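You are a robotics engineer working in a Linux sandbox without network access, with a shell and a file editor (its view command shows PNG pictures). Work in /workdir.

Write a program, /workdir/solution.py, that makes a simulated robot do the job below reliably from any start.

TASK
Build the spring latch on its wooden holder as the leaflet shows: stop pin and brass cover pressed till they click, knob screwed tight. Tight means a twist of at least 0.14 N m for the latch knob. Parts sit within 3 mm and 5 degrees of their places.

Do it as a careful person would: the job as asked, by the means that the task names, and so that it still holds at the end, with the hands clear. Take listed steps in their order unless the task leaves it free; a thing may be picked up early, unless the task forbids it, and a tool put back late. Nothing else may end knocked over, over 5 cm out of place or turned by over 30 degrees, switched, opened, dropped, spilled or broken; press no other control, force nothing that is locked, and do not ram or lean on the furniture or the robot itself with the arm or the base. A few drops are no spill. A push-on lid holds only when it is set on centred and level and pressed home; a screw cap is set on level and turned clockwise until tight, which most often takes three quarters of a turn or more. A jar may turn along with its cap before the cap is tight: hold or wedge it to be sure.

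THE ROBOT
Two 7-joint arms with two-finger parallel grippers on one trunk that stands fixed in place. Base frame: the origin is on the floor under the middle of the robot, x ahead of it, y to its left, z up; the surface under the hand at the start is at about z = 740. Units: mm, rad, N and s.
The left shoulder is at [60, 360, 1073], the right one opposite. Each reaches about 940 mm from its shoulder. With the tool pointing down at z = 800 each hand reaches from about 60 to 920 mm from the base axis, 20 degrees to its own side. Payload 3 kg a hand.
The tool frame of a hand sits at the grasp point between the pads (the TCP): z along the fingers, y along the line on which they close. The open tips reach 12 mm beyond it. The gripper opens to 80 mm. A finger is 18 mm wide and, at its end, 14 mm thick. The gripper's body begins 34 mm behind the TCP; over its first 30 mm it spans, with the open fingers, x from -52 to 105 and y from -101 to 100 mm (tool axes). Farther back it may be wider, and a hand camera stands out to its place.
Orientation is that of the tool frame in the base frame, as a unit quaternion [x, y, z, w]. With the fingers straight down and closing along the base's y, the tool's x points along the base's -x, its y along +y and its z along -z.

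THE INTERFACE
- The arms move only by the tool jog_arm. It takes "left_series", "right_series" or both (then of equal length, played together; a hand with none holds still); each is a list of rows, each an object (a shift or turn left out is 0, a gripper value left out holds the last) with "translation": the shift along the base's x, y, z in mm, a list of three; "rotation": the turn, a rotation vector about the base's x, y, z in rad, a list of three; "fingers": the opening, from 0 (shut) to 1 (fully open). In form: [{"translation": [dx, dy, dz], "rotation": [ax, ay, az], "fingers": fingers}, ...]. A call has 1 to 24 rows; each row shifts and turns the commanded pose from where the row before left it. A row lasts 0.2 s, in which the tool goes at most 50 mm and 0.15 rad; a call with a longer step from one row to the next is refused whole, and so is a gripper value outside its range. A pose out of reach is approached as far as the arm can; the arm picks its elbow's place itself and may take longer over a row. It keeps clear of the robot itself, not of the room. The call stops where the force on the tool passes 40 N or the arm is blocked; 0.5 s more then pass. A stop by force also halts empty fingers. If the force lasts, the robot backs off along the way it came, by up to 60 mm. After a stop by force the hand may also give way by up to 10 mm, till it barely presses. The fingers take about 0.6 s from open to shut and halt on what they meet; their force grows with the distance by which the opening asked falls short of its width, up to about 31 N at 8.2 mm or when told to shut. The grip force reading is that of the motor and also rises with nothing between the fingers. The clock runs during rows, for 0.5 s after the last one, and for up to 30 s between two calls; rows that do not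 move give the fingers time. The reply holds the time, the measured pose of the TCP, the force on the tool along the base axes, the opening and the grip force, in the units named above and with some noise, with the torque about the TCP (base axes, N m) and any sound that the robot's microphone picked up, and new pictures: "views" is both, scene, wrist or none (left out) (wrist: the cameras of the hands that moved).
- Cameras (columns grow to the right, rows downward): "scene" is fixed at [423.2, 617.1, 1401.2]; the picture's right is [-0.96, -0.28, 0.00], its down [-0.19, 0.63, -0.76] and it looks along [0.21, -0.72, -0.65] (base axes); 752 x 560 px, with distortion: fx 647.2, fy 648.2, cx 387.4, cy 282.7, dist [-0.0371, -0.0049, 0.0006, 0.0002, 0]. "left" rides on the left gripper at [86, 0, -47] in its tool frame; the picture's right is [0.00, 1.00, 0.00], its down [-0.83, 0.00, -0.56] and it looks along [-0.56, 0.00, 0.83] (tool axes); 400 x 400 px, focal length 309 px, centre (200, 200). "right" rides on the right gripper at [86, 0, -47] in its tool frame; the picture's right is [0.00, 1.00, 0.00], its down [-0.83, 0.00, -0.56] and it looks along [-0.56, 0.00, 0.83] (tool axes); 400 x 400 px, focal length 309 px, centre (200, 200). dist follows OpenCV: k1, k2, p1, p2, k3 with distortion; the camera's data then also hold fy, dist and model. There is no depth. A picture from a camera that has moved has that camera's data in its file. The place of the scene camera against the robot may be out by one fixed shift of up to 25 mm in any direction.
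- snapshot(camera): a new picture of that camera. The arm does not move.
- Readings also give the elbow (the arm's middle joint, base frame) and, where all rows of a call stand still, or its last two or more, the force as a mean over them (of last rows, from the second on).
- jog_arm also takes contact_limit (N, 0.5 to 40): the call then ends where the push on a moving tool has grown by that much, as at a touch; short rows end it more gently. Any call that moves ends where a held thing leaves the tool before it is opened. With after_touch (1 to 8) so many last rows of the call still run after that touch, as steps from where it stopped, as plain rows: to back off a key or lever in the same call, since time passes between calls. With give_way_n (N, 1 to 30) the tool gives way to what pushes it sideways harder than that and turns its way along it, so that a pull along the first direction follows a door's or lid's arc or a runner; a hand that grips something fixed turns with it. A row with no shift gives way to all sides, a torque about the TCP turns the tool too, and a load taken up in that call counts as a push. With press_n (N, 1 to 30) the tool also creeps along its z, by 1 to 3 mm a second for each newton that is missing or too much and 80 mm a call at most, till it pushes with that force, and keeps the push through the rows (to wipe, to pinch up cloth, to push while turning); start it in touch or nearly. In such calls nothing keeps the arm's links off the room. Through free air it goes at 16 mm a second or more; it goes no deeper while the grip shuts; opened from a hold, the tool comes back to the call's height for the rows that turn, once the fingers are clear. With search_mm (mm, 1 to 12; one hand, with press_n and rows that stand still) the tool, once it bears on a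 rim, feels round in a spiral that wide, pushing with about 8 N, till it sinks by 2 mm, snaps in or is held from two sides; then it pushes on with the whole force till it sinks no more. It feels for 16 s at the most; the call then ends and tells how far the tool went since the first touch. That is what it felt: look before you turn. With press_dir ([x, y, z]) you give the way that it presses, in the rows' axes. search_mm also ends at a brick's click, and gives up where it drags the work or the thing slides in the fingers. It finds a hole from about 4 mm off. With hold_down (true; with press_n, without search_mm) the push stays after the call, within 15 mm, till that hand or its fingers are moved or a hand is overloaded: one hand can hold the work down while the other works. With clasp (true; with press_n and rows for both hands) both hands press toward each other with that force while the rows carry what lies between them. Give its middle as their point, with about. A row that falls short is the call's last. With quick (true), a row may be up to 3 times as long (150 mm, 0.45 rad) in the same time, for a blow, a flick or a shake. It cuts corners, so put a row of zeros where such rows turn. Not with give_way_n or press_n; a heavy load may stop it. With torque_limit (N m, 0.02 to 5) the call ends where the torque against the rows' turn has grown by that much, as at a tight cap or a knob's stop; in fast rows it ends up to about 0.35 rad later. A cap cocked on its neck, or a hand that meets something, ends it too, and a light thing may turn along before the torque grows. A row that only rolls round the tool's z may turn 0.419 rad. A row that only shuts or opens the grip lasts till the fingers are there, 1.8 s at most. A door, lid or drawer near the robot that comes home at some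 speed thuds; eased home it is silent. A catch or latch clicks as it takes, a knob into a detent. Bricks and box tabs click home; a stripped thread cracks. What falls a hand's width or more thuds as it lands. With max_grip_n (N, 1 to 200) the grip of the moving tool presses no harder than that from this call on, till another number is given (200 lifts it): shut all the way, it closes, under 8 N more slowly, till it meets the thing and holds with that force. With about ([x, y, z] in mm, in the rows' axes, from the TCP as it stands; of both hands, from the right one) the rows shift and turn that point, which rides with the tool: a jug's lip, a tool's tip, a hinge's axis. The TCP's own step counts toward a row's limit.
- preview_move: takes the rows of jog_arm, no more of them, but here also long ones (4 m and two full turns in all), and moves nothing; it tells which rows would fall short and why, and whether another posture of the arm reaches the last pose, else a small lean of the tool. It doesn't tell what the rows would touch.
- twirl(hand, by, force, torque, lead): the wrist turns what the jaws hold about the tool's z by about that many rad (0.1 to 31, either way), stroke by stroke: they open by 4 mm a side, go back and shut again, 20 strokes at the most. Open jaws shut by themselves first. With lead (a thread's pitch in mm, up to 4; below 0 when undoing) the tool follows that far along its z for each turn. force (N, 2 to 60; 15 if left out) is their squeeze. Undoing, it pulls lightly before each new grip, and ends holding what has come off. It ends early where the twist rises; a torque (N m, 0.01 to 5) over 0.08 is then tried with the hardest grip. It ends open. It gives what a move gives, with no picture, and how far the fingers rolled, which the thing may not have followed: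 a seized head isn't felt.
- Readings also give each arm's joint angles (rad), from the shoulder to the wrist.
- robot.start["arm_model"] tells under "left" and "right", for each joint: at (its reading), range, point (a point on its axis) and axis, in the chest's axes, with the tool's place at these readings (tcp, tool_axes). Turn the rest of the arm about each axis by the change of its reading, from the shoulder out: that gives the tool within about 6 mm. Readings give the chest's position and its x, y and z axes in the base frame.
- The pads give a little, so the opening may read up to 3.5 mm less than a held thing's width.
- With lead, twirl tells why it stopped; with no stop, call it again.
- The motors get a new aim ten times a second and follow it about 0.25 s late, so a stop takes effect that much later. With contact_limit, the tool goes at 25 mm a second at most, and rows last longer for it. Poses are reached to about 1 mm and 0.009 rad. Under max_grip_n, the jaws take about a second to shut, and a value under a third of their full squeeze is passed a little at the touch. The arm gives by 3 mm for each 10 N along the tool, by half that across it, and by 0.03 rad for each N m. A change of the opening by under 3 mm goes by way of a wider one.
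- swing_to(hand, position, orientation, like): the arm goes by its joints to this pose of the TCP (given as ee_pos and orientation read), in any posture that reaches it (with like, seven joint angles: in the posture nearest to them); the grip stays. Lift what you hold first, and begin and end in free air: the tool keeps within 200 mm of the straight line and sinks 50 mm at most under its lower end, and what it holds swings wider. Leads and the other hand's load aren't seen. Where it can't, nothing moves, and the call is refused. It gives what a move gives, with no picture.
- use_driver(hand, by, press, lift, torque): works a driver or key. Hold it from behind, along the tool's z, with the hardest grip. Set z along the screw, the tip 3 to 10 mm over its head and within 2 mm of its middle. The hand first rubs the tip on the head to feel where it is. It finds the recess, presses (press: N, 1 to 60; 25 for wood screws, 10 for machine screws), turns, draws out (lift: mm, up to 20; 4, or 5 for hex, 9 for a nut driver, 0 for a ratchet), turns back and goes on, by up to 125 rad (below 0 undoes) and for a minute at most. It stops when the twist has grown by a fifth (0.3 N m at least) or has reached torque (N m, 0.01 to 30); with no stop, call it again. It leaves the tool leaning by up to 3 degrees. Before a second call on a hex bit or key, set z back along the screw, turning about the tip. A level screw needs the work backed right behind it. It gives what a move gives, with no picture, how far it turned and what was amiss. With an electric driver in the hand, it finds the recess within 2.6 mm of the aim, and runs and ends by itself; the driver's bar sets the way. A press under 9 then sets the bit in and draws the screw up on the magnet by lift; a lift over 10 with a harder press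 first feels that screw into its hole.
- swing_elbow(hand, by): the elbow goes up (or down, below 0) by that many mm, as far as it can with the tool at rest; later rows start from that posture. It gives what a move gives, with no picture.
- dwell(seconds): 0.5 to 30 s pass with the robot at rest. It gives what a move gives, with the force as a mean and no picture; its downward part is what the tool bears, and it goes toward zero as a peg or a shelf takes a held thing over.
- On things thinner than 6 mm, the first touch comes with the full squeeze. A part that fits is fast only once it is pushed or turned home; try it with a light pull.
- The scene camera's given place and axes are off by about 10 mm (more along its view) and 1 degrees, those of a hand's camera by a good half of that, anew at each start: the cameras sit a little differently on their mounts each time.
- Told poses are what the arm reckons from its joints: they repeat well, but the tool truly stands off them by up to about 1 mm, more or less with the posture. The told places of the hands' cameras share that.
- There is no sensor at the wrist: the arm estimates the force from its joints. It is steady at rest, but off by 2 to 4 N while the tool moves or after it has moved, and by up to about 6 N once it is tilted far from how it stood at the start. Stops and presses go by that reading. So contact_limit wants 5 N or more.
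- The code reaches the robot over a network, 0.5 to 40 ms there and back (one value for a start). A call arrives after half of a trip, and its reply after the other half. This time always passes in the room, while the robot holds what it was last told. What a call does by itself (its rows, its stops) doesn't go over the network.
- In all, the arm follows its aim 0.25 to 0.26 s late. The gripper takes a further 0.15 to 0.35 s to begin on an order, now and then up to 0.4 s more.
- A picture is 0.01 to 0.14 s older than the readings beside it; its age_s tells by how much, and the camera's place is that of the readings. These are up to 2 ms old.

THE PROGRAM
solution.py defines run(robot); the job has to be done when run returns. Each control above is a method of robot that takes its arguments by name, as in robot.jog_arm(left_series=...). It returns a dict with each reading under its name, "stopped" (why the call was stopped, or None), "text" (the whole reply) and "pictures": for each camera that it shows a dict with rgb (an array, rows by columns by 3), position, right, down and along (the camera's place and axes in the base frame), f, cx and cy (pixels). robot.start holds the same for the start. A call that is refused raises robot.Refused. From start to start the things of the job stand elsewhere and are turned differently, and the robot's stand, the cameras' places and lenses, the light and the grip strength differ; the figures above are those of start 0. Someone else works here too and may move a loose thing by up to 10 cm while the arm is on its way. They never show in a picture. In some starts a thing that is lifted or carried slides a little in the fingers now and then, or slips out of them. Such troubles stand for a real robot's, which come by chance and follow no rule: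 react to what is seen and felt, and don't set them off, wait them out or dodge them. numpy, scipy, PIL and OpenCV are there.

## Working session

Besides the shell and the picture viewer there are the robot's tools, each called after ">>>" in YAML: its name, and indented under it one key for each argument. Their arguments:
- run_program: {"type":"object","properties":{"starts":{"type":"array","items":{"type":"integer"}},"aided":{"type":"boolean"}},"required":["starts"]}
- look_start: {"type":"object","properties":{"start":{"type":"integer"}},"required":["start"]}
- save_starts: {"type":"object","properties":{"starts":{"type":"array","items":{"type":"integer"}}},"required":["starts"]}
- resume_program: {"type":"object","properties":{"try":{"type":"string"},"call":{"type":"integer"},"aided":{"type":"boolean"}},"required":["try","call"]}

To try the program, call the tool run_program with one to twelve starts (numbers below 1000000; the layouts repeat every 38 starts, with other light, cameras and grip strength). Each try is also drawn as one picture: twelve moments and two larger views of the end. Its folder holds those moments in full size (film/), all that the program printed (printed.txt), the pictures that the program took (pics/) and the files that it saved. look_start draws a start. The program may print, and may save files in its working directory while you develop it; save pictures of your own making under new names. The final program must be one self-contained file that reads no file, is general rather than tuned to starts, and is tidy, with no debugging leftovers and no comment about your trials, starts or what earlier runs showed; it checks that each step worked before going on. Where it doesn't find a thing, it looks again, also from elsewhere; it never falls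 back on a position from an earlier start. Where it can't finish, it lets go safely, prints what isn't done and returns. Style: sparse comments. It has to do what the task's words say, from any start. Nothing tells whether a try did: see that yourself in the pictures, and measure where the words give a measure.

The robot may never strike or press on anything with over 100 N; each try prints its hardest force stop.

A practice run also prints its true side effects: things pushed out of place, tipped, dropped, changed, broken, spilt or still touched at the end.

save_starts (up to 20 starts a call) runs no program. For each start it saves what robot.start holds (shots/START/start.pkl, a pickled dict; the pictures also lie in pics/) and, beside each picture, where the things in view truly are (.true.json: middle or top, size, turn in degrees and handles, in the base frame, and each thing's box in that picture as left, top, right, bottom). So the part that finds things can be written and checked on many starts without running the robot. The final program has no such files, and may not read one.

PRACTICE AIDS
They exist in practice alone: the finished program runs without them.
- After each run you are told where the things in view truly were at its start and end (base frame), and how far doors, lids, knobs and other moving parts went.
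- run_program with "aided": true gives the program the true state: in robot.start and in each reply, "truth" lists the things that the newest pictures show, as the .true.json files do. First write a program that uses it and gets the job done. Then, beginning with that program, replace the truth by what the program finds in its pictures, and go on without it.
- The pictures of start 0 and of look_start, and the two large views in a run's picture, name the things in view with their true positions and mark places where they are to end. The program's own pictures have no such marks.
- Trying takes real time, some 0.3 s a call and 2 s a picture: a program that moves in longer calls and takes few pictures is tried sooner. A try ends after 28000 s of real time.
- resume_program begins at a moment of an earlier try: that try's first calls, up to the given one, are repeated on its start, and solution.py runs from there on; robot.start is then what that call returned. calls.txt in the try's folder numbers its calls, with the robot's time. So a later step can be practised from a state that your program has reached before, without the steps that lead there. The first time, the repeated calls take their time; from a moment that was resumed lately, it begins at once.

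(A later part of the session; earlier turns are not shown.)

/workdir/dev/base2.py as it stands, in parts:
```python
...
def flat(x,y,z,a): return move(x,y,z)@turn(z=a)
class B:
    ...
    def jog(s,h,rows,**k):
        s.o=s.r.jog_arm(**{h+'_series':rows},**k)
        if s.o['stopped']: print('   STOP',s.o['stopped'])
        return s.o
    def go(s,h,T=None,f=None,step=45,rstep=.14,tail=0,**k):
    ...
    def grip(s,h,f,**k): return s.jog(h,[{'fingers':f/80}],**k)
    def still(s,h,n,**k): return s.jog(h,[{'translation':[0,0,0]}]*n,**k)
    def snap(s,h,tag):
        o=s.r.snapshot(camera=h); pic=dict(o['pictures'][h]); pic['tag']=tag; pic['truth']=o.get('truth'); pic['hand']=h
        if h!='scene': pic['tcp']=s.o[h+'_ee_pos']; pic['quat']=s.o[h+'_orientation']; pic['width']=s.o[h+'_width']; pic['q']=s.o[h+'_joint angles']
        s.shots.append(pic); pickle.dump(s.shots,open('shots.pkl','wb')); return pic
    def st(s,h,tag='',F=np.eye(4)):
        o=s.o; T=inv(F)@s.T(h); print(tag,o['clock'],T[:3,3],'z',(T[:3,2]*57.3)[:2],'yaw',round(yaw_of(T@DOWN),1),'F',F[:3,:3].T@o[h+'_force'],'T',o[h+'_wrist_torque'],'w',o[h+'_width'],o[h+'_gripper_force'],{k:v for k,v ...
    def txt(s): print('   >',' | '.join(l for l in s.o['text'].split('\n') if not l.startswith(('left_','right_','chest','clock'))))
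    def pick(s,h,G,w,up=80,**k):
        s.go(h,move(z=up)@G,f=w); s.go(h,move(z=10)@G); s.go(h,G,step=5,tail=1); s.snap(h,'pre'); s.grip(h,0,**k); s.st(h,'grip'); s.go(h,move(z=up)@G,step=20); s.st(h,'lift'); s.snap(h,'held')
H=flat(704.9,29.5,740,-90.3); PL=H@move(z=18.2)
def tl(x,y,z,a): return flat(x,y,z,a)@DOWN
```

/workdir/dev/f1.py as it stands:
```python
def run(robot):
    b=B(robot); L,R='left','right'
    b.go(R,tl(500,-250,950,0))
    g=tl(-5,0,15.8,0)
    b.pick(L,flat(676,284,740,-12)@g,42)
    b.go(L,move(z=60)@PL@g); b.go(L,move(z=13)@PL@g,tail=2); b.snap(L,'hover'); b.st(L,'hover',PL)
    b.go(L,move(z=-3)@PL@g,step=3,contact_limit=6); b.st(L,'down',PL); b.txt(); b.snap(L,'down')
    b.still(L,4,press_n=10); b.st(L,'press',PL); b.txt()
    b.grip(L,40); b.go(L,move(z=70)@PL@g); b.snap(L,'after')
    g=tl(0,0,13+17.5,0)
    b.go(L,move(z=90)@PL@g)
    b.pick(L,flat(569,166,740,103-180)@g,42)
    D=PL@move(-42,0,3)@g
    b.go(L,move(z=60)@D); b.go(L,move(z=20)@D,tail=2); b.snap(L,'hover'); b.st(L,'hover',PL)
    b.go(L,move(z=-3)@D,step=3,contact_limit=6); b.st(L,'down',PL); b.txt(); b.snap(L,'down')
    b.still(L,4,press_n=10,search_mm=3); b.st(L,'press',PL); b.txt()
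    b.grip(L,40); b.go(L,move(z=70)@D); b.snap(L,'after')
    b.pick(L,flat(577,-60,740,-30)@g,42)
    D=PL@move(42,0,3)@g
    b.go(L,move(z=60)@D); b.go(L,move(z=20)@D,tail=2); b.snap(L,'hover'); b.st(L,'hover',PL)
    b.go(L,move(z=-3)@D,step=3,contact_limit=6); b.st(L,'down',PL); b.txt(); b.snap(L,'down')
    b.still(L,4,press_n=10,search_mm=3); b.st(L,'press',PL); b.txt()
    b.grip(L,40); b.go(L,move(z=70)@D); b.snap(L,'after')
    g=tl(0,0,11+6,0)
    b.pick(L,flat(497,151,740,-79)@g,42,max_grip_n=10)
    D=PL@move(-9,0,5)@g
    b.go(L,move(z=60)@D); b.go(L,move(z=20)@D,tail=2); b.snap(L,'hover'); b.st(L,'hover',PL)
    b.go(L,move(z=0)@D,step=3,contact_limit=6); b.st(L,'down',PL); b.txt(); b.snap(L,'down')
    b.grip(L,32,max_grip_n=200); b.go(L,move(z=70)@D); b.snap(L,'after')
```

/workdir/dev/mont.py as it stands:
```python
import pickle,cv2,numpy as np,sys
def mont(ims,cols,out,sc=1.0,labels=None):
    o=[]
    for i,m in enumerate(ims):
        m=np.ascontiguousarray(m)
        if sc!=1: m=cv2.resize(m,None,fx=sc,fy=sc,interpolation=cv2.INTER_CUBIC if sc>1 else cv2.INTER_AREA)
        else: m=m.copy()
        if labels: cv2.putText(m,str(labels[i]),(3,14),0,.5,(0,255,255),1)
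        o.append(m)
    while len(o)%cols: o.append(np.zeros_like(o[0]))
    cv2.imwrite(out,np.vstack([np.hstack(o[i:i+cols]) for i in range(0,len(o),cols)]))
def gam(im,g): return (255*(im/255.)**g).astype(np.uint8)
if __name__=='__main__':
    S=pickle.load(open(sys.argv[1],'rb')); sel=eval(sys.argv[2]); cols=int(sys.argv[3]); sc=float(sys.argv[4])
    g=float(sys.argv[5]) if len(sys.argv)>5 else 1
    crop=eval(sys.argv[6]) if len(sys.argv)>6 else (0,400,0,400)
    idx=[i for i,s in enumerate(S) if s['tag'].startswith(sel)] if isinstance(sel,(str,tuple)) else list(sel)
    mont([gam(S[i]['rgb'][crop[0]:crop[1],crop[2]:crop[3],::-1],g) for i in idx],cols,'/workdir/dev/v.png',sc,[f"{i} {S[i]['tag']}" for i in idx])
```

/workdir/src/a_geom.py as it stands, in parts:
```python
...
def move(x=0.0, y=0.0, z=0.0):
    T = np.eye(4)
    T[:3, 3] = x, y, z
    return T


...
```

View /workdir/dev/v.png

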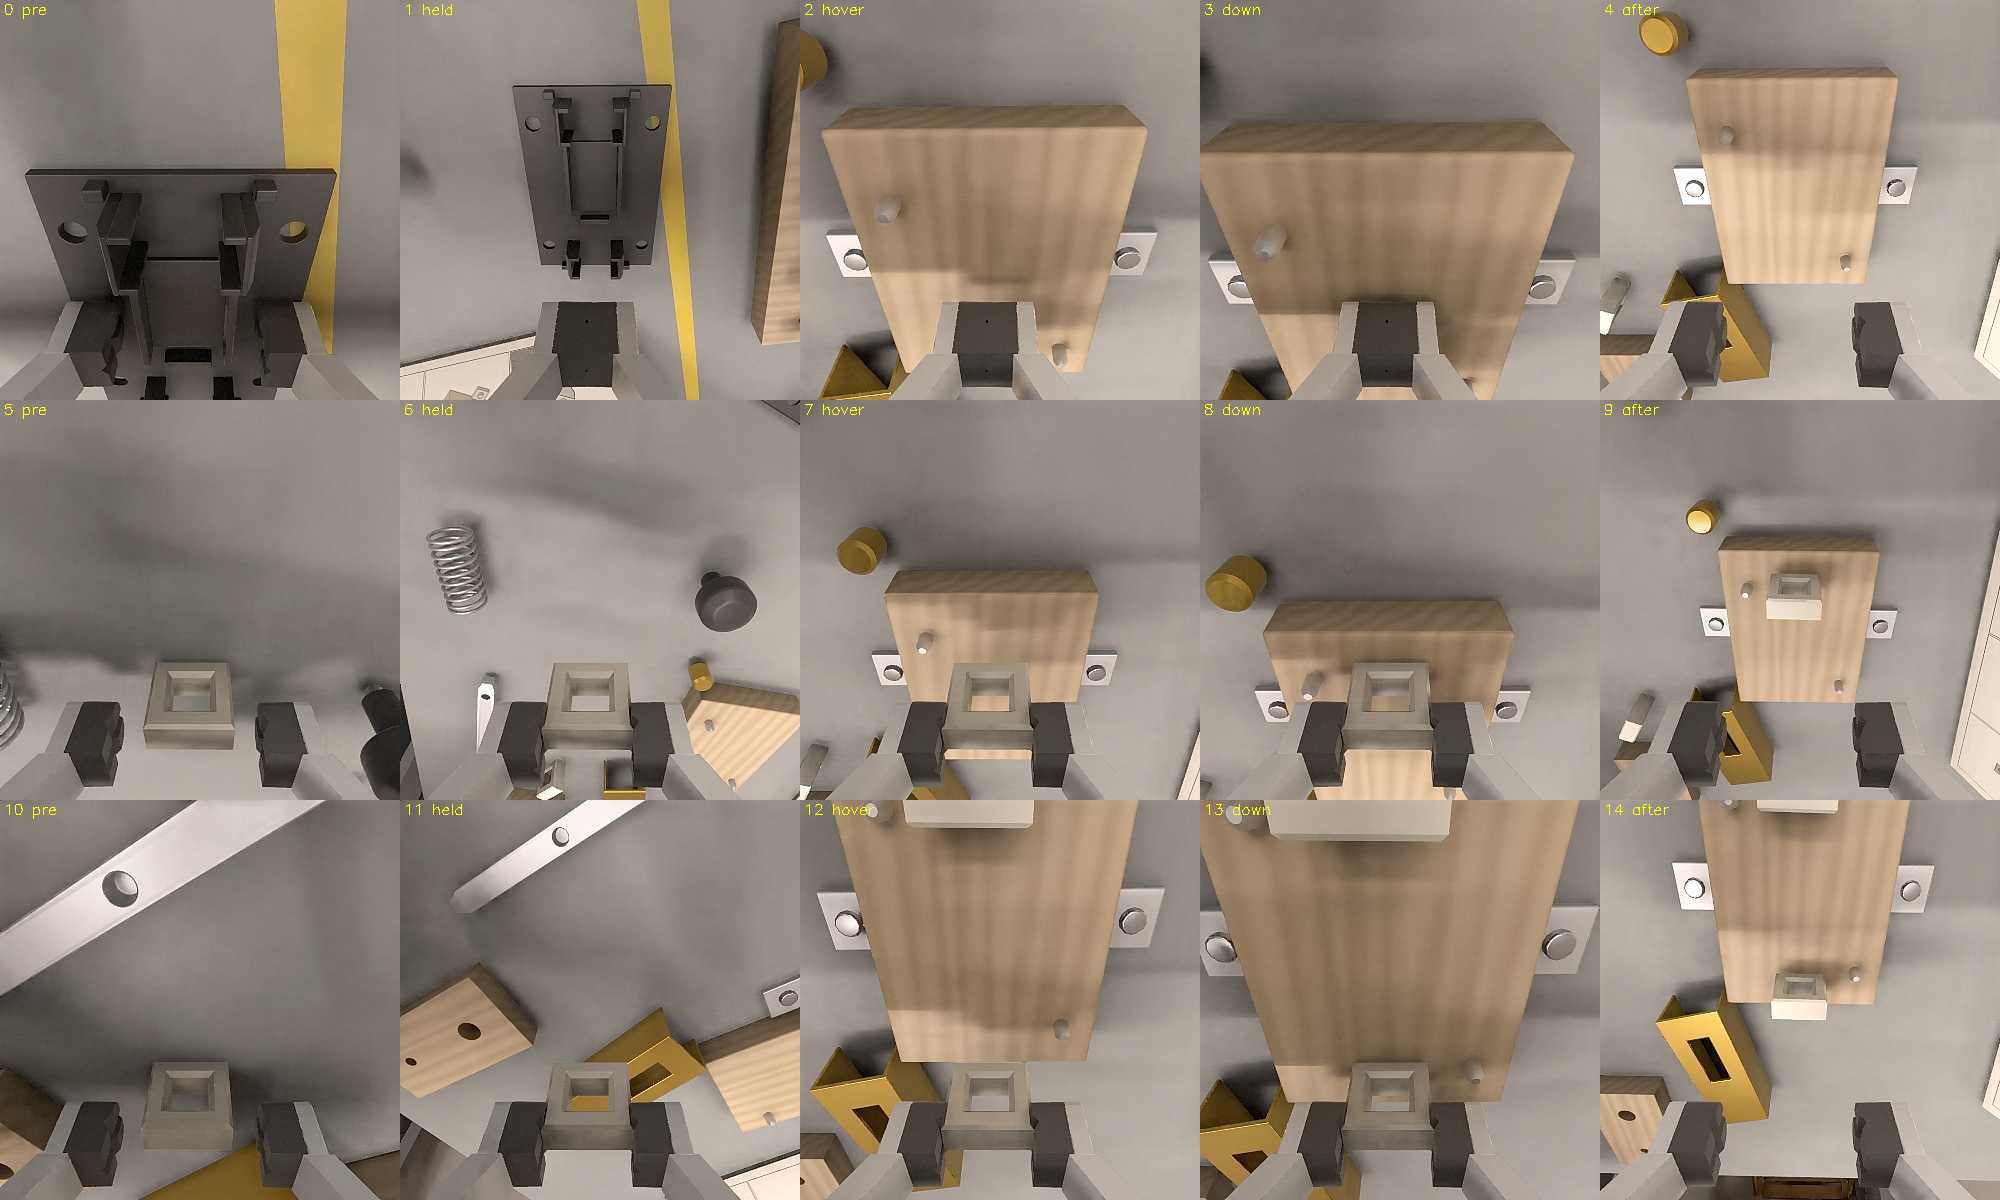

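```bash
cd /workdir; cat > dev/f2.py <<'EOF'
def run(robot):
    b=B(robot); L,R='left','right'
    b.go(R,tl(500,-250,950,0))
    P=flat(676,284,740,-12)
    for name,g,w,touch in (('rail',tl(-3,0,15.8,0),42,1),('edge',tl(0,0,13,0),80,1),('post',tl(-42,0,11.7+8.5,0),46,0)):
        G=P@g
        b.go(L,move(z=40)@G,f=w); b.go(L,move(z=4)@G,step=10)
        if touch:
            b.go(L,move(z=-5)@G,step=1.5,contact_limit=5); b.st(L,name+' touch',P)
            b.go(L,move(z=.5)@b.T(L))
        else: b.go(L,G)
        b.snap(L,name); b.grip(L,0); b.st(L,'grip',P)
        T=b.T(L)
        for dz in (2,4,8,30):
            b.go(L,move(z=dz)@T,step=2 if dz<10 else 10,tail=1); b.st(L,'lift',P)
        b.snap(L,name); b.snap('scene',name); print([t for t in b.shots[-1]['truth'] if 'plate' in t['name']])
        b.go(L,move(z=.3)@T,step=5); b.grip(L,w); b.go(L,move(z=40)@T)
EOF
cat src/a_geom.py dev/base2.py dev/f2.py > solution.py
```

```text
(no output)
```

>>> run_program:
  starts: [16]
  aided: true

```text
start 16: the program ran to its end; ended at 46 s after 45 calls; force stops 0; side effects: none; picture: runs/011_start16/film.png
truly, at the start (base frame, mm): latch plate middle [676.0, 284.0, 749.0], turned -12.0 degrees; nylon guide middle [569.0, 166.0, 753.0], turned 103.0 degrees; nylon guide middle [577.0, -60.0, 753.0], turned -30.0 degrees; coil spring middle [497.0, 151.0, 751.0], turned -79.0 degrees; latch bar middle [513.0, -20.0, 746.0], turned -91.0 degrees; brass cover middle [653.0, -82.0, 754.0], turned 104.0 degrees; latch knob middle [636.0, 174.0, 760.0], turned -90.0 degrees; stop pin middle [657.0, 105.0, 750.0], turned -173.0 degrees; nylon wheel middle [548.0, 400.0, 749.0], turned -90.0 degrees; rubber buffer middle [640.0, 399.0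, 769.0], turned -90.0 degrees; knob board middle [570.0, -165.0, 749.0], turned -90.0 degrees; axle washer middle [690.0, 399.0, 770.0], turned -90.0 degrees; rubber buffer middle [640.0, 451.0, 769.0], turned -90.0 degrees; brass bush middle [740.0, 399.0, 773.0], turned -90.0 degrees; axle washer middle [690.0, 451.0, 770.0], turned -90.0 degrees; axle board middle [715.0, 425.0, 756.0], turned -90.0 degrees
truly, at the end (base frame, mm): latch plate middle [677.0, 283.0, 749.0], turned -11.0 degrees; nylon guide middle [569.0, 166.0, 753.0], turned 103.0 degrees; nylon guide middle [577.0, -60.0, 753.0], turned -30.0 degrees; latch bar middle [513.0, -20.0, 746.0], turned -91.0 degrees; brass cover middle [653.0, -82.0, 754.0], turned 104.0 degrees; latch knob middle [636.0, 174.0, 760.0], turned -90.0 degrees; stop pin middle [657.0, 105.0, 750.0], turned -173.0 degrees; nylon wheel middle [548.0, 400.0, 749.0], turned -90.0 degrees; brass bush middle [740.0, 399.0, 773.0], turned -90.0 degrees; axle board middle [715.0, 425.0, 756.0], turned -90.0 degrees; axle bolt middle [790.0, 399.0, 765.0], turned -70.0 degrees; brass bush middle [740.0, 451.0, 773.0], turned -90.0 degrees; axle bolt middle [790.0, 451.0, 765.0], turned -90.0 degrees; nylon wheel middle [540.0, 495.0, 749.0], turned -90.0 degrees; knob board middle [570.0, -165.0, 749.0], turned -90.0 degrees; leaflet middle [912.0, 85.0, 873.0], turned -80.0 degrees
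04 -1.35 -1.6 ] T [0.21, 0.01, -0.08] w 28.3 22.0 {}
lift 11.4 [-3.06 -0.04 23.8 ] z [0.11 0.01] yaw -0.1 F [-1.64 -0.96 -2.5 ] T [0.1, -0.05, -0.02] w 28.3 21.3 {}
lift 12.8 [-2.35  0.01 45.8 ] z [0.23 0.02] yaw -0.1 F [-0.6  -1.05 -1.9 ] T [0.18, 0.11, -0.17] w 28.3 22.3 {}
[{'name': 'latch plate', 'centre': [677.0, 285.0, 780.0], 'size': [110.0, 70.0, 19.0], 'yaw': -12.0, 'tilt': 0, 'foot_top_z': [770.0, 789.0]}]
   STOP stopped in row 6 (left hand): the force on the tool changed by as much as was asked; the commanded pose now lies on the row's line, as far along as the tool got
edge touch 21.2 [ 0.17  0.65 12.6 ] z [0. 0.] yaw -0.1 F [0.28 1.08 1.4 ] T [-0.17, 0.09, 0.03] w 80.0 0.0 {'stopped in row 6 (left hand)': "the force on the tool changed by as much as was asked; the commanded pose now lies on the row's line, as far along as the tool got"}
grip 23.5 [ 0.29  0.57 12.6 ] z [0.1  0.13] yaw -0.1 F [1.01 1.03 1.5 ] T [-0.03, 0.22, 0.11] w 69.7 21.6 {}
lift 24.4 [ 0.23  0.36 13.6 ] z [-0.01  0.11] yaw -0.1 F [0.03 0.82 0.3 ] T [0.01, 0.09, 0.06] w 69.7 21.8 {}
lift 25.5 [ 0.25  0.77 17.9 ] z [-0.01  0.11] yaw -0.1 F [-0.63  1.5  -1.5 ] T [-0.07, 0.09, -0.04] w 69.7 22.1 {}
lift 26.6 [ 0.09  0.53 20.8 ] z [-0.01  0.11] yaw -0.1 F [ 0.19  0.55 -1.1 ] T [0.06, 0.14, -0.05] w 69.7 21.8 {}
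lift 28.0 [ 0.88  0.19 42.5 ] z [ 0.37 -0.19] yaw -0.1 F [ 0.22 -0.06 -2.4 ] T [0.04, 0.06, -0.22] w 69.7 22.1 {}
[{'name': 'latch plate', 'centre': [677.0, 285.0, 779.0], 'size': [110.0, 70.0, 19.0], 'yaw': -12.0, 'tilt': 0, 'foot_top_z': [769.0, 789.0]}]
grip 36.3 [-42.09  -0.15  20.8 ] z [0.33 0.15] yaw 0.3 F [-1.99  0.7   1.6 ] T [-0.13, -0.16, -0.1] w 32.9 2.3 {}
lift 37.2 [-42.21  -0.08  20.9 ] z [0.2  0.25] yaw 0.3 F [-1.69  1.69 -0.4 ] T [-0.1, -0.07, -0.03] w 32.7 22.0 {}
lift 38.3 [-41.84   0.1   25.6 ] z [0.09 0.24] yaw 0.3 F [-2.25  1.46 -2.  ] T [-0.18, -0.12, -0.15] w 32.7 21.4 {}
   STOP stopped in row 3 (left hand): the held thing left the tool; the commanded pose is now the measured one
lift 40.4 [-41.84   0.61  31.5 ] z [ 0.71 -0.15] yaw 0.3 F [0.59 1.56 1.2 ] T [-0.07, 0.07, -0.06] w 0.0 17.4 {'stopped in row 3 (left hand)': 'the held thing left the tool; the commanded pose is now the measured one'}
lift 41.5 [-42.11   0.45  51.  ] z [0.2  0.25] yaw 0.3 F [-2.34 -1.01 -0.9 ] T [0.13, -0.17, -0.13] w 0.0 17.2 {}
[{'name': 'latch plate', 'centre': [676.0, 284.0, 749.0], 'size': [110.0, 70.0, 19.0], 'yaw': -11.0, 'tilt': 0, 'foot_top_z': [740.0, 759.0]}]
```

```bash
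cd /workdir; head -8 runs/011_start16/printed.txt | cut -c1-150; python3 dev/mont.py runs/011_start16/shots.pkl "[0,1,3,4,6]" 3 1.6 .6
```

```text
   STOP stopped in row 5 (left hand): the force on the tool changed by as much as was asked; the commanded pose now lies on the row's line, as far alo
rail touch 6.2 [-2.84 -0.09 15.4 ] z [0.11 0.01] yaw -0.1 F [-0.3  -0.98  1.2 ] T [0.22, 0.02, 0.02] w 42.1 0.1 {'stopped in row 5 (left hand)': "the 
grip 8.3 [-2.84 -0.09 15.5 ] z [0.23 0.02] yaw -0.1 F [-1.33 -0.49  2.4 ] T [0.27, 0.17, 0.03] w 28.3 21.8 {}
lift 9.2 [-3.04 -0.13 16.7 ] z [0.11 0.01] yaw -0.1 F [-0.36 -1.2  -0.2 ] T [0.25, 0.0, -0.05] w 28.3 21.7 {}
lift 10.3 [-2.91  0.2  20.3 ] z [0.23 0.02] yaw -0.1 F [-1.04 -1.35 -1.6 ] T [0.21, 0.01, -0.08] w 28.3 22.0 {}
lift 11.4 [-3.06 -0.04 23.8 ] z [0.11 0.01] yaw -0.1 F [-1.64 -0.96 -2.5 ] T [0.1, -0.05, -0.02] w 28.3 21.3 {}
lift 12.8 [-2.35  0.01 45.8 ] z [0.23 0.02] yaw -0.1 F [-0.6  -1.05 -1.9 ] T [0.18, 0.11, -0.17] w 28.3 22.3 {}
[{'name': 'latch plate', 'centre': [677.0, 285.0, 780.0], 'size': [110.0, 70.0, 19.0], 'yaw': -12.0, 'tilt': 0, 'foot_top_z': [770.0, 789.0]}]
```

View /workdir/dev/v.png

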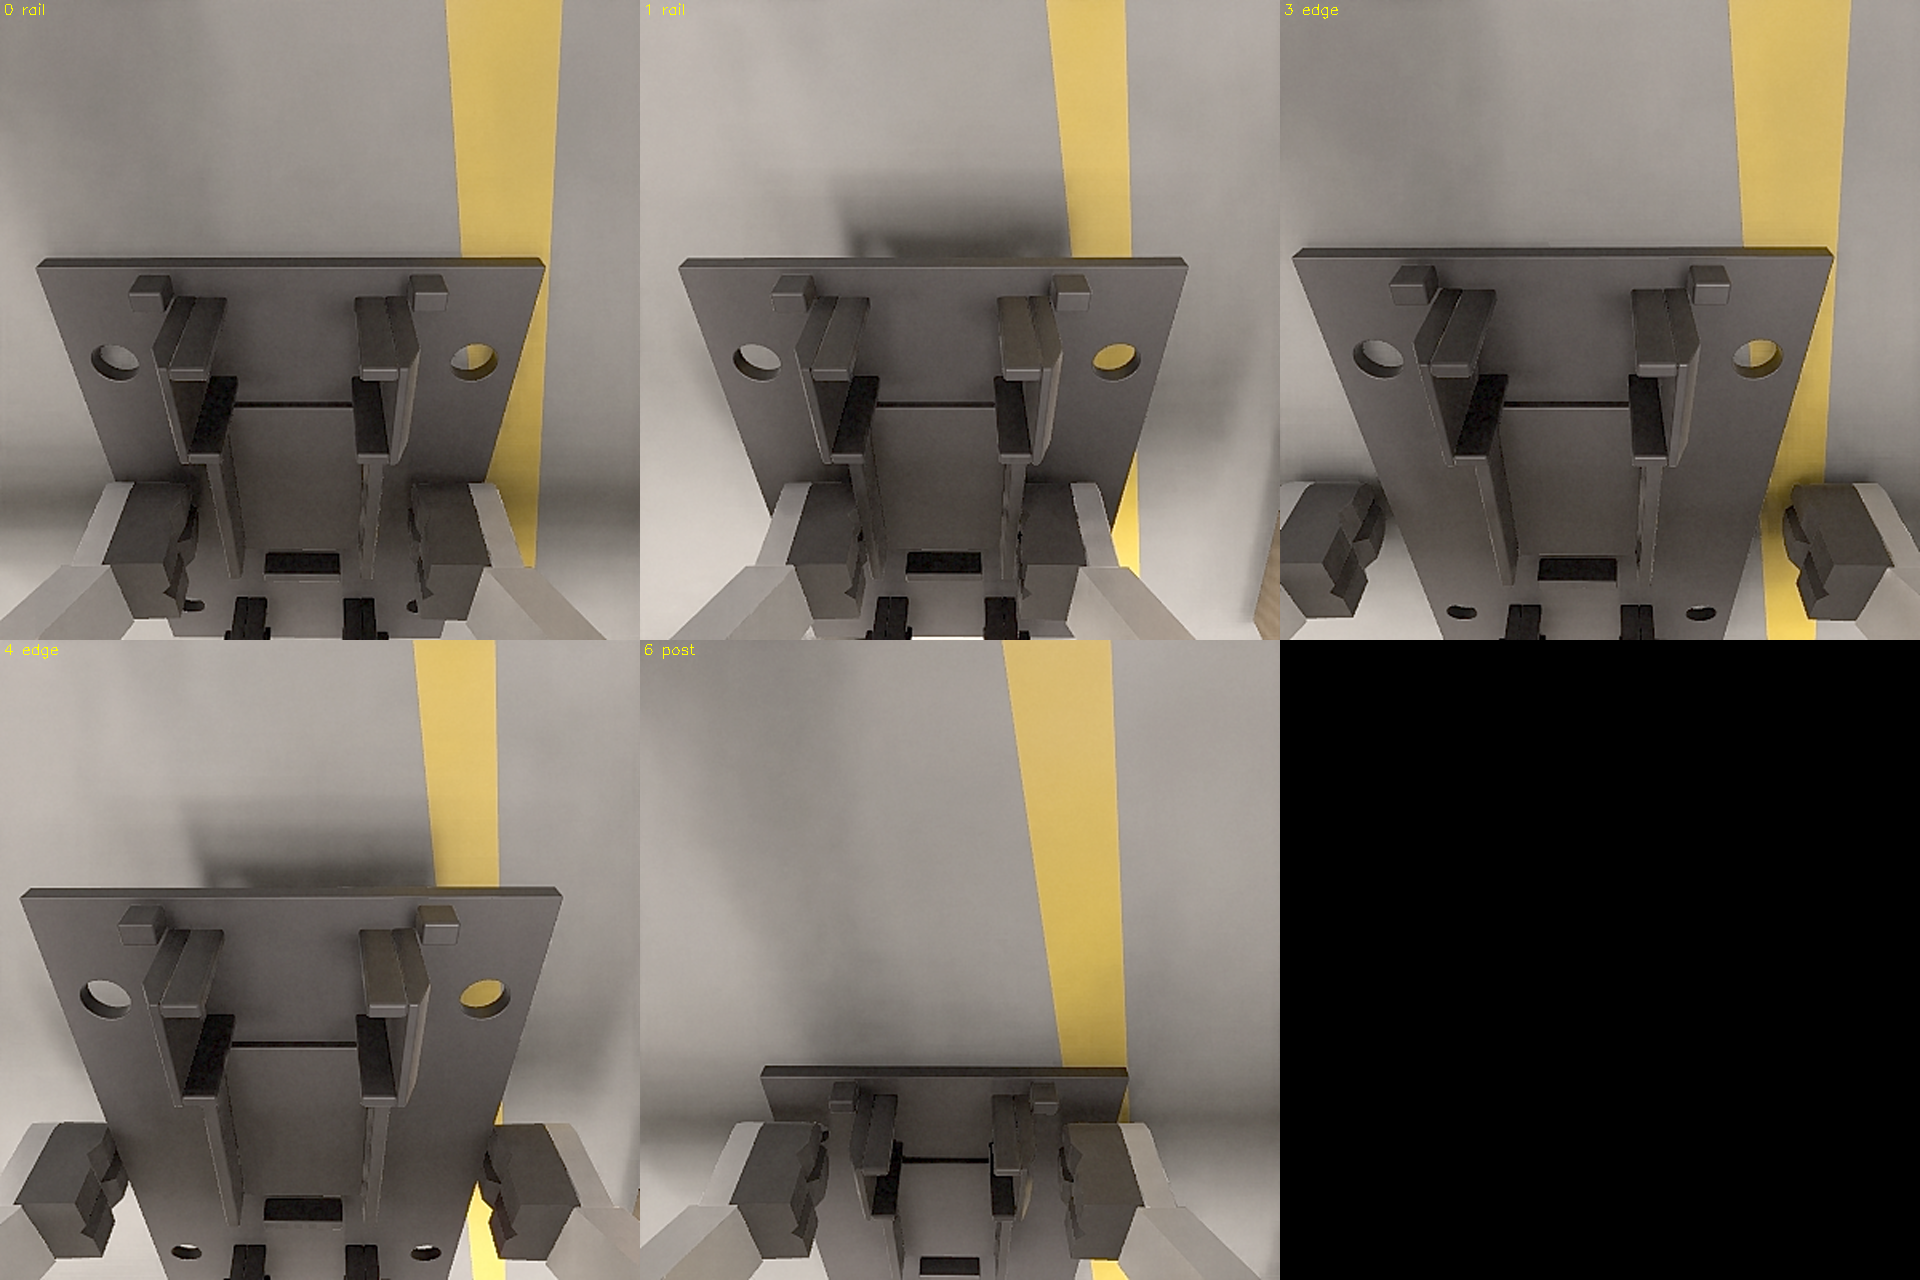

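```bash
cd /workdir; cat > dev/f2.py <<'EOF'
def run(robot):
    b=B(robot); L,R='left','right'
    b.go(R,tl(500,-250,950,0))
    P=flat(676,284,740,-12)
    def where():
        t=[t for t in b.snap('scene','s')['truth'] if 'plate' in t['name']]
        return t[0] if t else None
    for name,x,sp in (('rail',-5,20),('rail',-5,20),('rail',0,45),('rail',-10,8),('rail',-5,8),('rail',2,8),('edge',0,45),('edge',-8,20),('edge',6,20)):
        g,w=(tl(x,0,15.5,0),42) if name=='rail' else (tl(x,0,12.6,0),80)
        G=P@g
        b.go(L,move(z=30)@G,f=w); b.go(L,move(z=4)@G,step=10); b.go(L,G,step=2,tail=1)
        b.grip(L,0); f=b.o['left_gripper_force']
        T=b.T(L)
        b.go(L,move(z=40)@T,step=sp,tail=1)
        if b.o['left_width']>5:
            b.go(L,move(-90,0,0)@b.T(L)); b.go(L,move(z=40)@T)
        t=where()
        print(name,x,sp,f,b.o['left_width'],t and (t['centre'],t['yaw'],t['tilt']))
        if b.o['left_width']>5:
            b.go(L,move(z=5)@T,step=10);b.go(L,T,step=2)
        b.grip(L,w); b.go(L,move(z=40)@T)
        t=where()
        if t: P=flat(*t['centre'][:2],740,t['yaw'])
EOF
cat src/a_geom.py dev/base2.py dev/f2.py > solution.py
```

```text
(no output)
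```

>>> run_program:
  starts: [16]
  aided: true

```text
start 16: the program ran to its end; ended at 115 s after 118 calls; force stops 1, the hardest at 40 N; side effects: none; picture: runs/012_start16/film.png
truly, at the start (base frame, mm): latch plate middle [676.0, 284.0, 749.0], turned -12.0 degrees; nylon guide middle [569.0, 166.0, 753.0], turned 103.0 degrees; nylon guide middle [577.0, -60.0, 753.0], turned -30.0 degrees; coil spring middle [497.0, 151.0, 751.0], turned -79.0 degrees; latch bar middle [513.0, -20.0, 746.0], turned -91.0 degrees; brass cover middle [653.0, -82.0, 754.0], turned 104.0 degrees; latch knob middle [636.0, 174.0, 760.0], turned -90.0 degrees; stop pin middle [657.0, 105.0, 750.0], turned -173.0 degrees; nylon wheel middle [548.0, 400.0, 749.0], turned -90.0 degrees; rubber buffer middle [640.0, 399.0, 769.0], turned -90.0 degrees; knob board middle [570.0, -165.0, 749.0], turned -90.0 degrees; axle washer middle [690.0, 399.0, 770.0], turned -90.0 degrees; rubber buffer middle [640.0, 451.0, 769.0], turned -90.0 degrees; brass bush middle [740.0, 399.0, 773.0], turned -90.0 degrees; axle washer middle [690.0, 451.0, 770.0], turned -90.0 degrees; axle board middle [715.0, 425.0, 756.0], turned -90.0 degrees
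truly, at the end (base frame, mm): latch plate middle [676.0, 292.0, 749.0], turned -11.0 degrees; nylon guide middle [569.0, 166.0, 753.0], turned 103.0 degrees; nylon guide middle [577.0, -60.0, 753.0], turned -30.0 degrees; coil spring middle [497.0, 151.0, 751.0], turned -79.0 degrees; latch bar middle [513.0, -20.0, 746.0], turned -91.0 degrees; brass cover middle [653.0, -82.0, 754.0], turned 104.0 degrees; latch knob middle [636.0, 174.0, 760.0], turned -90.0 degrees; stop pin middle [657.0, 105.0, 750.0], turned -173.0 degrees; axle washer middle [690.0, 399.0, 770.0], turned -90.0 degrees; rubber buffer middle [640.0, 399.0, 769.0], turned -90.0 degrees; brass bush middle [740.0, 399.0, 773.0], turned -90.0 degrees; axle board middle [715.0, 425.0, 756.0], turned -90.0 degrees; axle bolt middle [790.0, 399.0, 765.0], turned -70.0 degrees; axle washer middle [690.0, 451.0, 770.0], turned -90.0 degrees; rubber buffer middle [640.0, 451.0, 769.0], turned -90.0 degrees; brass bush middle [740.0, 451.0, 773.0], turned -90.0 degrees
rail -5 20 22.6 28.3 ([677.0, 285.0, 790.0], -12.0, 0)
rail -5 20 21.7 28.3 ([675.0, 285.0, 790.0], -12.0, 0)
rail 0 45 22.0 28.3 ([675.0, 286.0, 789.0], -12.0, 0)
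   STOP stopped in row 1 (left hand): the force on the tool passed its limit at 40 N (the readings are from after the stop); the commanded pose is now the measured one
rail -10 8 0.0 34.3 ([675.0, 287.0, 749.0], -11.0, 0)
rail -5 8 21.8 28.3 ([676.0, 290.0, 790.0], -11.0, 0)
rail 2 8 22.0 28.3 ([677.0, 291.0, 789.0], -11.0, 0)
edge 0 45 21.9 69.7 ([678.0, 292.0, 790.0], -11.0, 0)
edge -8 20 21.9 69.7 ([677.0, 291.0, 790.0], -11.0, 0)
edge 6 20 22.0 69.7 ([677.0, 292.0, 790.0], -11.0, 0)
```

```bash
cd /workdir; python3 - <<'EOF'
s=open('dev/f1.py').read()
s=s.replace("g=tl(-5,0,15.8,0)","g=tl(-2,0,16.2,0)").replace("b.still(L,4,press_n=10,search_mm=3); b.st(L,'press',PL); b.txt()","b.still(L,4,press_n=8); b.st(L,'press',PL)")
s=s.replace("; b.txt()","")
s+='''    b.go(L,tl(550,300,950,0))
    g=tl(60,0,12.9,180)
    b.pick(R,flat(513,-20,740,-91)@g,30)
    D=PL@move(0,0,10)@g
    b.go(R,move(z=60)@PL@move(143,0,10)@g); b.go(R,PL@move(143,0,10)@g,tail=2); b.snap(R,'hover'); b.st(R,'hover',PL)
    for x in (120,100,80,60,40,25,15,8):
        b.go(R,PL@move(x,0,10)@g,step=4,contact_limit=8); b.st(R,'in%d'%x,PL); b.snap(R,'in')
        if b.o['stopped']: break
'''
open('dev/f1.py','w').write(s)
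s=open('dev/base2.py').read()
s=s.replace("print('   STOP',s.o['stopped'])","print('   STOP',s.o['stopped'][:75])").replace("not k.startswith(('left','right','chest'))","not k.startswith(('left','right','chest','stopped'))").replace("s.go(h,move(z=up)@G,step=20)","s.go(h,move(z=10)@G,step=4); s.go(h,move(z=up)@G,step=20)")
open('dev/base2.py','w').write(s)
EOF
cat src/a_geom.py dev/base2.py dev/f1.py > solution.py
```

```text
(no output)
```

>>> run_program:
  starts: [16]
  aided: true

```text
start 16: the program ran to its end; ended at 96 s after 97 calls; force stops 0; side effects: sb bar is still touched; picture: runs/013_start16/film.png
truly, at the start (base frame, mm): latch plate middle [676.0, 284.0, 749.0], turned -12.0 degrees; nylon guide middle [569.0, 166.0, 753.0], turned 103.0 degrees; nylon guide middle [577.0, -60.0, 753.0], turned -30.0 degrees; coil spring middle [497.0, 151.0, 751.0], turned -79.0 degrees; latch bar middle [513.0, -20.0, 746.0], turned -91.0 degrees; brass cover middle [653.0, -82.0, 754.0], turned 104.0 degrees; latch knob middle [636.0, 174.0, 760.0], turned -90.0 degrees; stop pin middle [657.0, 105.0, 750.0], turned -173.0 degrees; nylon wheel middle [548.0, 400.0, 749.0], turned -90.0 degrees; rubber buffer middle [640.0, 399.0, 769.0], turned -90.0 degrees; knob board middle [570.0, -165.0, 749.0], turned -90.0 degrees; axle washer middle [690.0, 399.0, 770.0], turned -90.0 degrees; rubber buffer middle [640.0, 451.0, 769.0], turned -90.0 degrees; brass bush middle [740.0, 399.0, 773.0], turned -90.0 degrees; axle washer middle [690.0, 451.0, 770.0], turned -90.0 degrees; axle board middle [715.0, 425.0, 756.0], turned -90.0 degrees
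truly, at the end (base frame, mm): latch plate middle [660.0, 301.0, 749.0], turned -11.0 degrees; nylon guide middle [713.0, 109.0, 746.0], turned -132.0 degrees; nylon guide middle [705.0, 67.0, 773.0], turned -93.0 degrees; coil spring middle [706.0, 100.0, 771.0], turned -93.0 degrees; latch bar middle [705.0, 21.0, 774.0], turned -91.0 degrees; brass cover middle [653.0, -82.0, 754.0], turned 104.0 degrees; stop pin middle [657.0, 105.0, 750.0], turned -173.0 degrees; knob board middle [570.0, -165.0, 749.0], turned -90.0 degrees; rubber buffer middle [640.0, 399.0, 769.0], turned -90.0 degrees; nylon wheel middle [548.0, 400.0, 749.0], turned -90.0 degrees; leaflet middle [912.0, 85.0, 873.0], turned -80.0 degrees; axle washer middle [690.0, 399.0, 770.0], turned -90.0 degrees; rubber buffer middle [640.0, 451.0, 769.0], turned -90.0 degrees; axle washer middle [690.0, 451.0, 770.0], turned -90.0 degrees; brass bush middle [740.0, 399.0, 773.0], turned -90.0 degrees; nylon wheel middle [540.0, 495.0, 749.0], turned -90.0 degrees
 [-41.7   -0.62  32.2 ] z [-0.41 -0.08] yaw -0.0 F [ 0.31 -1.4   3.5 ] T [0.15, -0.05, -0.02] w 25.3 21.9 {}
press 33.2 [-41.5    0.08  32.2 ] z [-0.24  0.08] yaw -0.0 F [-0.69 -2.5   8.4 ] T [0.13, -0.11, 0.02] w 25.3 22.2 {}
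grip 40.9 [576.3 -59.9 769.9] z [ 0.16 -0.28] yaw -30.3 F [1.2 0.9 0.7] T [-0.03, 0.19, -0.01] w 25.3 22.1 {}
lift 43.4 [576.8 -59.4 849.8] z [-0.38  0.34] yaw -29.8 F [0.3 1.2 1.3] T [-0.1, -0.09, 0.0] w 25.3 21.9 {}
hover 46.6 [42.2  -0.48 54.2 ] z [0. 0.] yaw 0.1 F [ 0.31 -2.    1.2 ] T [0.05, -0.11, -0.12] w 25.3 22.0 {}
down 48.8 [42.4   0.32 31.5 ] z [-0.    0.32] yaw -0.2 F [-0.5 -0.6  4.9] T [-0.02, -0.09, 0.0] w 25.3 21.8 {}
press 50.1 [42.5   0.72 31.4 ] z [-0.    0.16] yaw -0.2 F [-1.39 -2.61  8.2 ] T [0.0, -0.02, -0.07] w 25.3 21.9 {}
grip 59.8 [496.9 150.8 756.5] z [ 0.02 -0.16] yaw -79.1 F [-0.3 -0.3  0.7] T [0.1, -0.1, -0.19] w 21.6 8.2 {}
lift 62.4 [496.9 151.2 837.4] z [-0.07 -0.09] yaw -79.1 F [-0.8 -0.4  2.1] T [0.06, -0.07, -0.16] w 21.6 8.5 {}
hover 65.2 [-9.6   0.15 42.  ] z [-0.16 -0.  ] yaw 0.1 F [-2.5  -0.41  0.  ] T [-0.11, 0.09, -0.07] w 21.6 9.0 {}
down 67.2 [-8.4   0.26 21.9 ] z [-0.24 -0.08] yaw 0.1 F [-1.29 -1.41  1.  ] T [-0.08, -0.01, -0.04] w 21.6 8.7 {}
grip 78.6 [512.  -80.5 752.9] z [0.24 0.24] yaw 89.2 F [1.1 1.7 0.9] T [0.07, 0.17, 0.13] w 11.7 22.2 {}
lift 81.0 [511.8 -80.6 832.3] z [ 0.08 -0.08] yaw 88.9 F [-0.5  3.6 -2.7] T [-0.4, 0.07, 0.0] w 12.0 22.4 {}
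hover 83.9 [202.71  -0.54  22.2 ] z [-0.4  -0.25] yaw -179.7 F [-2.71  2.49 -2.2 ] T [-0.13, 0.35, 0.0] w 12.0 21.5 {}
in120 85.6 [180.7    0.35  22.6 ] z [ 0.16 -0.16] yaw 179.8 F [-1.5  -0.01 -1.4 ] T [-0.09, -0.06, -0.05] w 12.0 21.9 {}
in100 87.3 [159.6    0.04  23.5 ] z [0.08 0.24] yaw -179.7 F [-1.1  -0.41 -2.3 ] T [-0.1, 0.07, 0.0] w 12.0 22.1 {}
in80 88.9 [139.3   -0.07  22.5 ] z [-0.   -0.32] yaw 179.7 F [-1.4   0.29 -2.5 ] T [0.08, -0.08, 0.04] w 12.0 22.3 {}
in60 90.4 [120.4    0.63  24.1 ] z [-0.08  0.24] yaw -179.9 F [-3.1   0.68 -2.4 ] T [-0.25, 0.07, -0.03] w 12.0 21.6 {}
in40 92.2 [99.6  -0.58 22.4 ] z [-0.08  0.24] yaw -179.9 F [-1.12  2.99 -4.5 ] T [0.1, 0.12, -0.04] w 12.0 22.1 {}
in25 93.5 [85.1  -0.15 22.4 ] z [ 0.08 -0.24] yaw -179.8 F [-2.01  1.09 -1.4 ] T [-0.12, 0.16, -0.07] w 12.0 22.1 {}
in15 94.7 [74.5   0.19 23.4 ] z [0.   0.32] yaw 179.7 F [-2.4  -0.61 -1.3 ] T [-0.26, -0.1, -0.01] w 12.0 22.3 {}
in8 95.6 [68.5  -0.24 22.8 ] z [ 0.24 -0.24] yaw 179.7 F [-1.7   0.39 -2.5 ] T [-0.16, -0.08, -0.13] w 12.0 22.0 {}
```

```bash
cd /workdir; head -8 runs/013_start16/printed.txt | cut -c1-150; head -12 runs/013_start16/calls.txt
```

```text
grip 6.9 [676.3 282.5 760.2] z [0.59 0.17] yaw -12.1 F [ 1.4 -2.3  7.6] T [0.21, 0.15, -0.08] w 7.8 21.7 {}
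lift 9.1 [673.5 284.8 836.7] z [-0.24 -0.09] yaw -11.8 F [ 0.4  0.  -0.4] T [0.09, 0.1, -0.14] w 0.0 17.0 {}
   STOP stopped in row 2 (left hand): the held thing left the tool; the commanded p
hover 12.9 [-4.6  -0.32 28.2 ] z [-0.16 -0.  ] yaw 0.1 F [ 0.  -0.8  1.8] T [0.07, 0.15, -0.03] w 0.0 17.5 {}
down 14.6 [-2.3   0.29 14.3 ] z [-0.16 -0.  ] yaw 0.2 F [ 0.91 -1.1  -0.9 ] T [0.23, 0.02, 0.06] w 0.0 17.0 {}
press 16.0 [-2.4   0.39 14.3 ] z [-0.16  0.16] yaw 0.1 F [-2.36 -6.91 10.3 ] T [0.2, 0.01, 0.01] w 0.0 17.6 {}
grip 24.6 [568.6 165.4 770.4] z [-0.02  0.16] yaw -76.9 F [0.2 0.3 2.8] T [0.1, 0.13, 0.23] w 25.3 21.2 {}
lift 27.0 [568.5 166.3 850. ] z [0.23 0.11] yaw -77.0 F [ 0.5 -0.7 -0.7] T [0.13, 0.2, -0.28] w 25.3 21.7 {}
1 1.5 s jog_arm
2 3.4 s jog_arm
3 4.3 s jog_arm
4 5.6 s jog_arm
5 5.6 s snapshot
6 6.9 s jog_arm
7 7.8 s jog_arm
8 9.1 s jog_arm
9 9.2 s snapshot
10 10.0 s jog_arm
11 12.9 s jog_arm
12 12.9 s snapshot
```

```bash
cd /workdir; cat > dev/f2.py <<'EOF'
def run(robot):
    b=B(robot); L,R='left','right'
    b.go(R,tl(500,-250,950,0))
    P=flat(676,284,740,-12)
    def where():
        t=[t for t in b.snap('scene','s')['truth'] if 'plate' in t['name']]; b.shots=[]
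        return t[0] if t else None
    for name,z,y,style in [('rail',z,y,s) for s in ('max','stage','fast') for z in (16.2,17.5) for y in (0,2)]+[('edge',z,y,'max') for z in (13,13.6,14.2) for y in (0,2)]:
        g,w=(tl(-2,y,z,0),42) if name=='rail' else (tl(0,y,z,0),80)
        G=P@g
        b.go(L,move(z=30)@G,f=w); b.go(L,move(z=4)@G,step=10); b.go(L,G,step=2,tail=1)
        if style=='max': b.grip(L,0,max_grip_n=30)
        if style=='stage':
            b.jog(L,[{'fingers':x/80} for x in (38,34,30,26,20,0)],max_grip_n=200)
        if style=='fast': b.grip(L,0,max_grip_n=200)
        f=b.o['left_gripper_force'],b.o['left_width'],b.o['left_force']
        T=b.T(L)
        b.go(L,move(z=80)@T,step=20,tail=1)
        t=where()
        print(name,z,y,style,f,b.o['left_width'],t and (t['centre'],t['yaw'],t['tilt']))
        if b.o['left_width']>5:
            T=flat(676,284,740,-12)@g@move(y=-y)
            b.go(L,move(z=5)@T,step=10);b.go(L,T,step=2)
        b.grip(L,w); b.go(L,move(z=40)@T)
        t=where()
        if t: P=flat(t['centre'][0]-1,t['centre'][1]-.5,740,t['yaw'])
EOF
cat src/a_geom.py dev/base2.py dev/f2.py > solution.py
```

```text
(no output)
```

>>> run_program:
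  starts: [16]
  aided: true

```text
start 16: the program ran to its end; ended at 202 s after 195 calls; force stops 2, the hardest at 40 N; side effects: none; picture: runs/014_start16/film.png
truly, at the start (base frame, mm): latch plate middle [676.0, 284.0, 749.0], turned -12.0 degrees; nylon guide middle [569.0, 166.0, 753.0], turned 103.0 degrees; nylon guide middle [577.0, -60.0, 753.0], turned -30.0 degrees; coil spring middle [497.0, 151.0, 751.0], turned -79.0 degrees; latch bar middle [513.0, -20.0, 746.0], turned -91.0 degrees; brass cover middle [653.0, -82.0, 754.0], turned 104.0 degrees; latch knob middle [636.0, 174.0, 760.0], turned -90.0 degrees; stop pin middle [657.0, 105.0, 750.0], turned -173.0 degrees; nylon wheel middle [548.0, 400.0, 749.0], turned -90.0 degrees; rubber buffer middle [640.0, 399.0, 769.0], turned -90.0 degrees; knob board middle [570.0, -165.0, 749.0], turned -90.0 degrees; axle washer middle [690.0, 399.0, 770.0], turned -90.0 degrees; rubber buffer middle [640.0, 451.0, 769.0], turned -90.0 degrees; brass bush middle [740.0, 399.0, 773.0], turned -90.0 degrees; axle washer middle [690.0, 451.0, 770.0], turned -90.0 degrees; axle board middle [715.0, 425.0, 756.0], turned -90.0 degrees
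truly, at the end (base frame, mm): latch plate middle [678.0, 269.0, 749.0], turned -10.0 degrees; nylon guide middle [569.0, 166.0, 753.0], turned 103.0 degrees; nylon guide middle [577.0, -60.0, 753.0], turned -30.0 degrees; coil spring middle [497.0, 151.0, 751.0], turned -79.0 degrees; latch bar middle [513.0, -20.0, 746.0], turned -91.0 degrees; brass cover middle [653.0, -82.0, 754.0], turned 104.0 degrees; latch knob middle [636.0, 174.0, 760.0], turned -90.0 degrees; stop pin middle [657.0, 105.0, 750.0], turned -173.0 degrees; axle washer middle [690.0, 399.0, 770.0], turned -90.0 degrees; rubber buffer middle [640.0, 399.0, 769.0], turned -90.0 degrees; brass bush middle [740.0, 399.0, 773.0], turned -90.0 degrees; axle board middle [715.0, 425.0, 756.0], turned -90.0 degrees; axle bolt middle [790.0, 399.0, 765.0], turned -70.0 degrees; axle washer middle [690.0, 451.0, 770.0], turned -90.0 degrees; rubber buffer middle [640.0, 451.0, 769.0], turned -90.0 degrees; nylon wheel middle [548.0, 400.0, 749.0], turned -90.0 degrees
rail 16.2 0 max (21.6, 28.3, [-0.5, -0.4, 3.7]) 28.3 ([677.0, 285.0, 829.0], -12.0, 0)
rail 16.2 2 max (21.8, 28.3, [-1.0, -1.0, -0.2]) 28.3 ([678.0, 287.0, 829.0], -12.0, 0)
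rail 17.5 0 max (22.1, 28.3, [0.1, -1.8, 1.2]) 0.0 ([677.0, 286.0, 749.0], -12.0, 0)
rail 17.5 2 max (22.1, 28.3, [-1.5, 1.5, 2.7]) 28.3 ([678.0, 288.0, 829.0], -12.0, 0)
rail 16.2 0 stage (21.9, 28.3, [-0.3, -0.3, 1.3]) 28.3 ([678.0, 284.0, 830.0], -12.0, 0)
rail 16.2 2 stage (22.1, 28.3, [0.3, 0.9, 2.7]) 28.3 ([678.0, 287.0, 829.0], -12.0, 0)
rail 17.5 0 stage (21.7, 28.3, [-0.9, 0.4, 2.7]) 28.3 ([677.0, 285.0, 830.0], -12.0, 0)
rail 17.5 2 stage (22.0, 28.1, [0.2, 0.9, -0.6]) 28.1 ([678.0, 287.0, 829.0], -12.0, 0)
   STOP stopped in row 5 (left hand): the held thing left the tool; the commanded p
rail 16.2 0 fast (22.1, 28.3, [1.1, -0.9, 0.6]) 0.0 ([678.0, 284.0, 749.0], -11.0, 0)
rail 16.2 2 fast (21.9, 28.3, [-0.1, 0.7, 1.5]) 28.3 ([679.0, 286.0, 830.0], -11.0, 0)
rail 17.5 0 fast (22.0, 28.1, [-1.9, -1.7, 2.3]) 28.1 ([677.0, 285.0, 830.0], -12.0, 1)
rail 17.5 2 fast (22.2, 28.1, [-0.3, -0.9, 3.3]) 28.1 ([677.0, 286.0, 829.0], -12.0, 0)
   STOP stopped in row 3 (left hand): the held thing left the tool; the commanded p
edge 13 0 max (22.0, 69.7, [-0.6, 1.4, -1.3]) 15.4 ([677.0, 283.0, 749.0], -12.0, 0)
edge 13 2 max (21.6, 69.7, [1.7, 0.1, 1.7]) 69.7 ([679.0, 284.0, 830.0], -12.0, 0)
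edge 13.6 0 max (22.1, 69.7, [0.8, 2.3, 2.9]) 69.7 ([678.0, 284.0, 829.0], -12.0, 0)
edge 13.6 2 max (21.9, 69.7, [-4.5, 0.7, 4.4]) 69.7 ([677.0, 287.0, 829.0], -12.0, 0)
   STOP stopped in row 3 (left hand): the held thing left the tool; the commanded p
edge 14.2 0 max (22.7, 69.7, [-1.1, 0.2, 1.0]) 19.6 ([677.0, 279.0, 749.0], -12.0, 0)
   STOP stopped in row 4 (left hand): the force on the tool passed its limit at 40 
   STOP stopped in row 3 (left hand): the held thing left the tool; the commanded p
edge 14.2 2 max (22.0, 69.7, [-1.2, 3.0, 1.6]) 18.9 ([677.0, 277.0, 749.0], -12.0, 0)
   STOP stopped in row 5 (left hand): the force on the tool passed its limit at 40
```

```bash
cd /workdir; sed -i "s/for name,z,y,style in .*/for name,z,y,style in [('rail',z,y,s) for s in ('max','stage','fast') for z in (16.0,16.8) for y in (0,1)]:/; s/print(name,z,y,style,f,b.o\['left_width'\],t and .*/print(z,y,style,f[:2],b.o['left_width'],t and (t['centre'][2],t['tilt']))/" dev/f2.py; cat src/a_geom.py dev/base2.py dev/f2.py > solution.py
```

```text
(no output)
```

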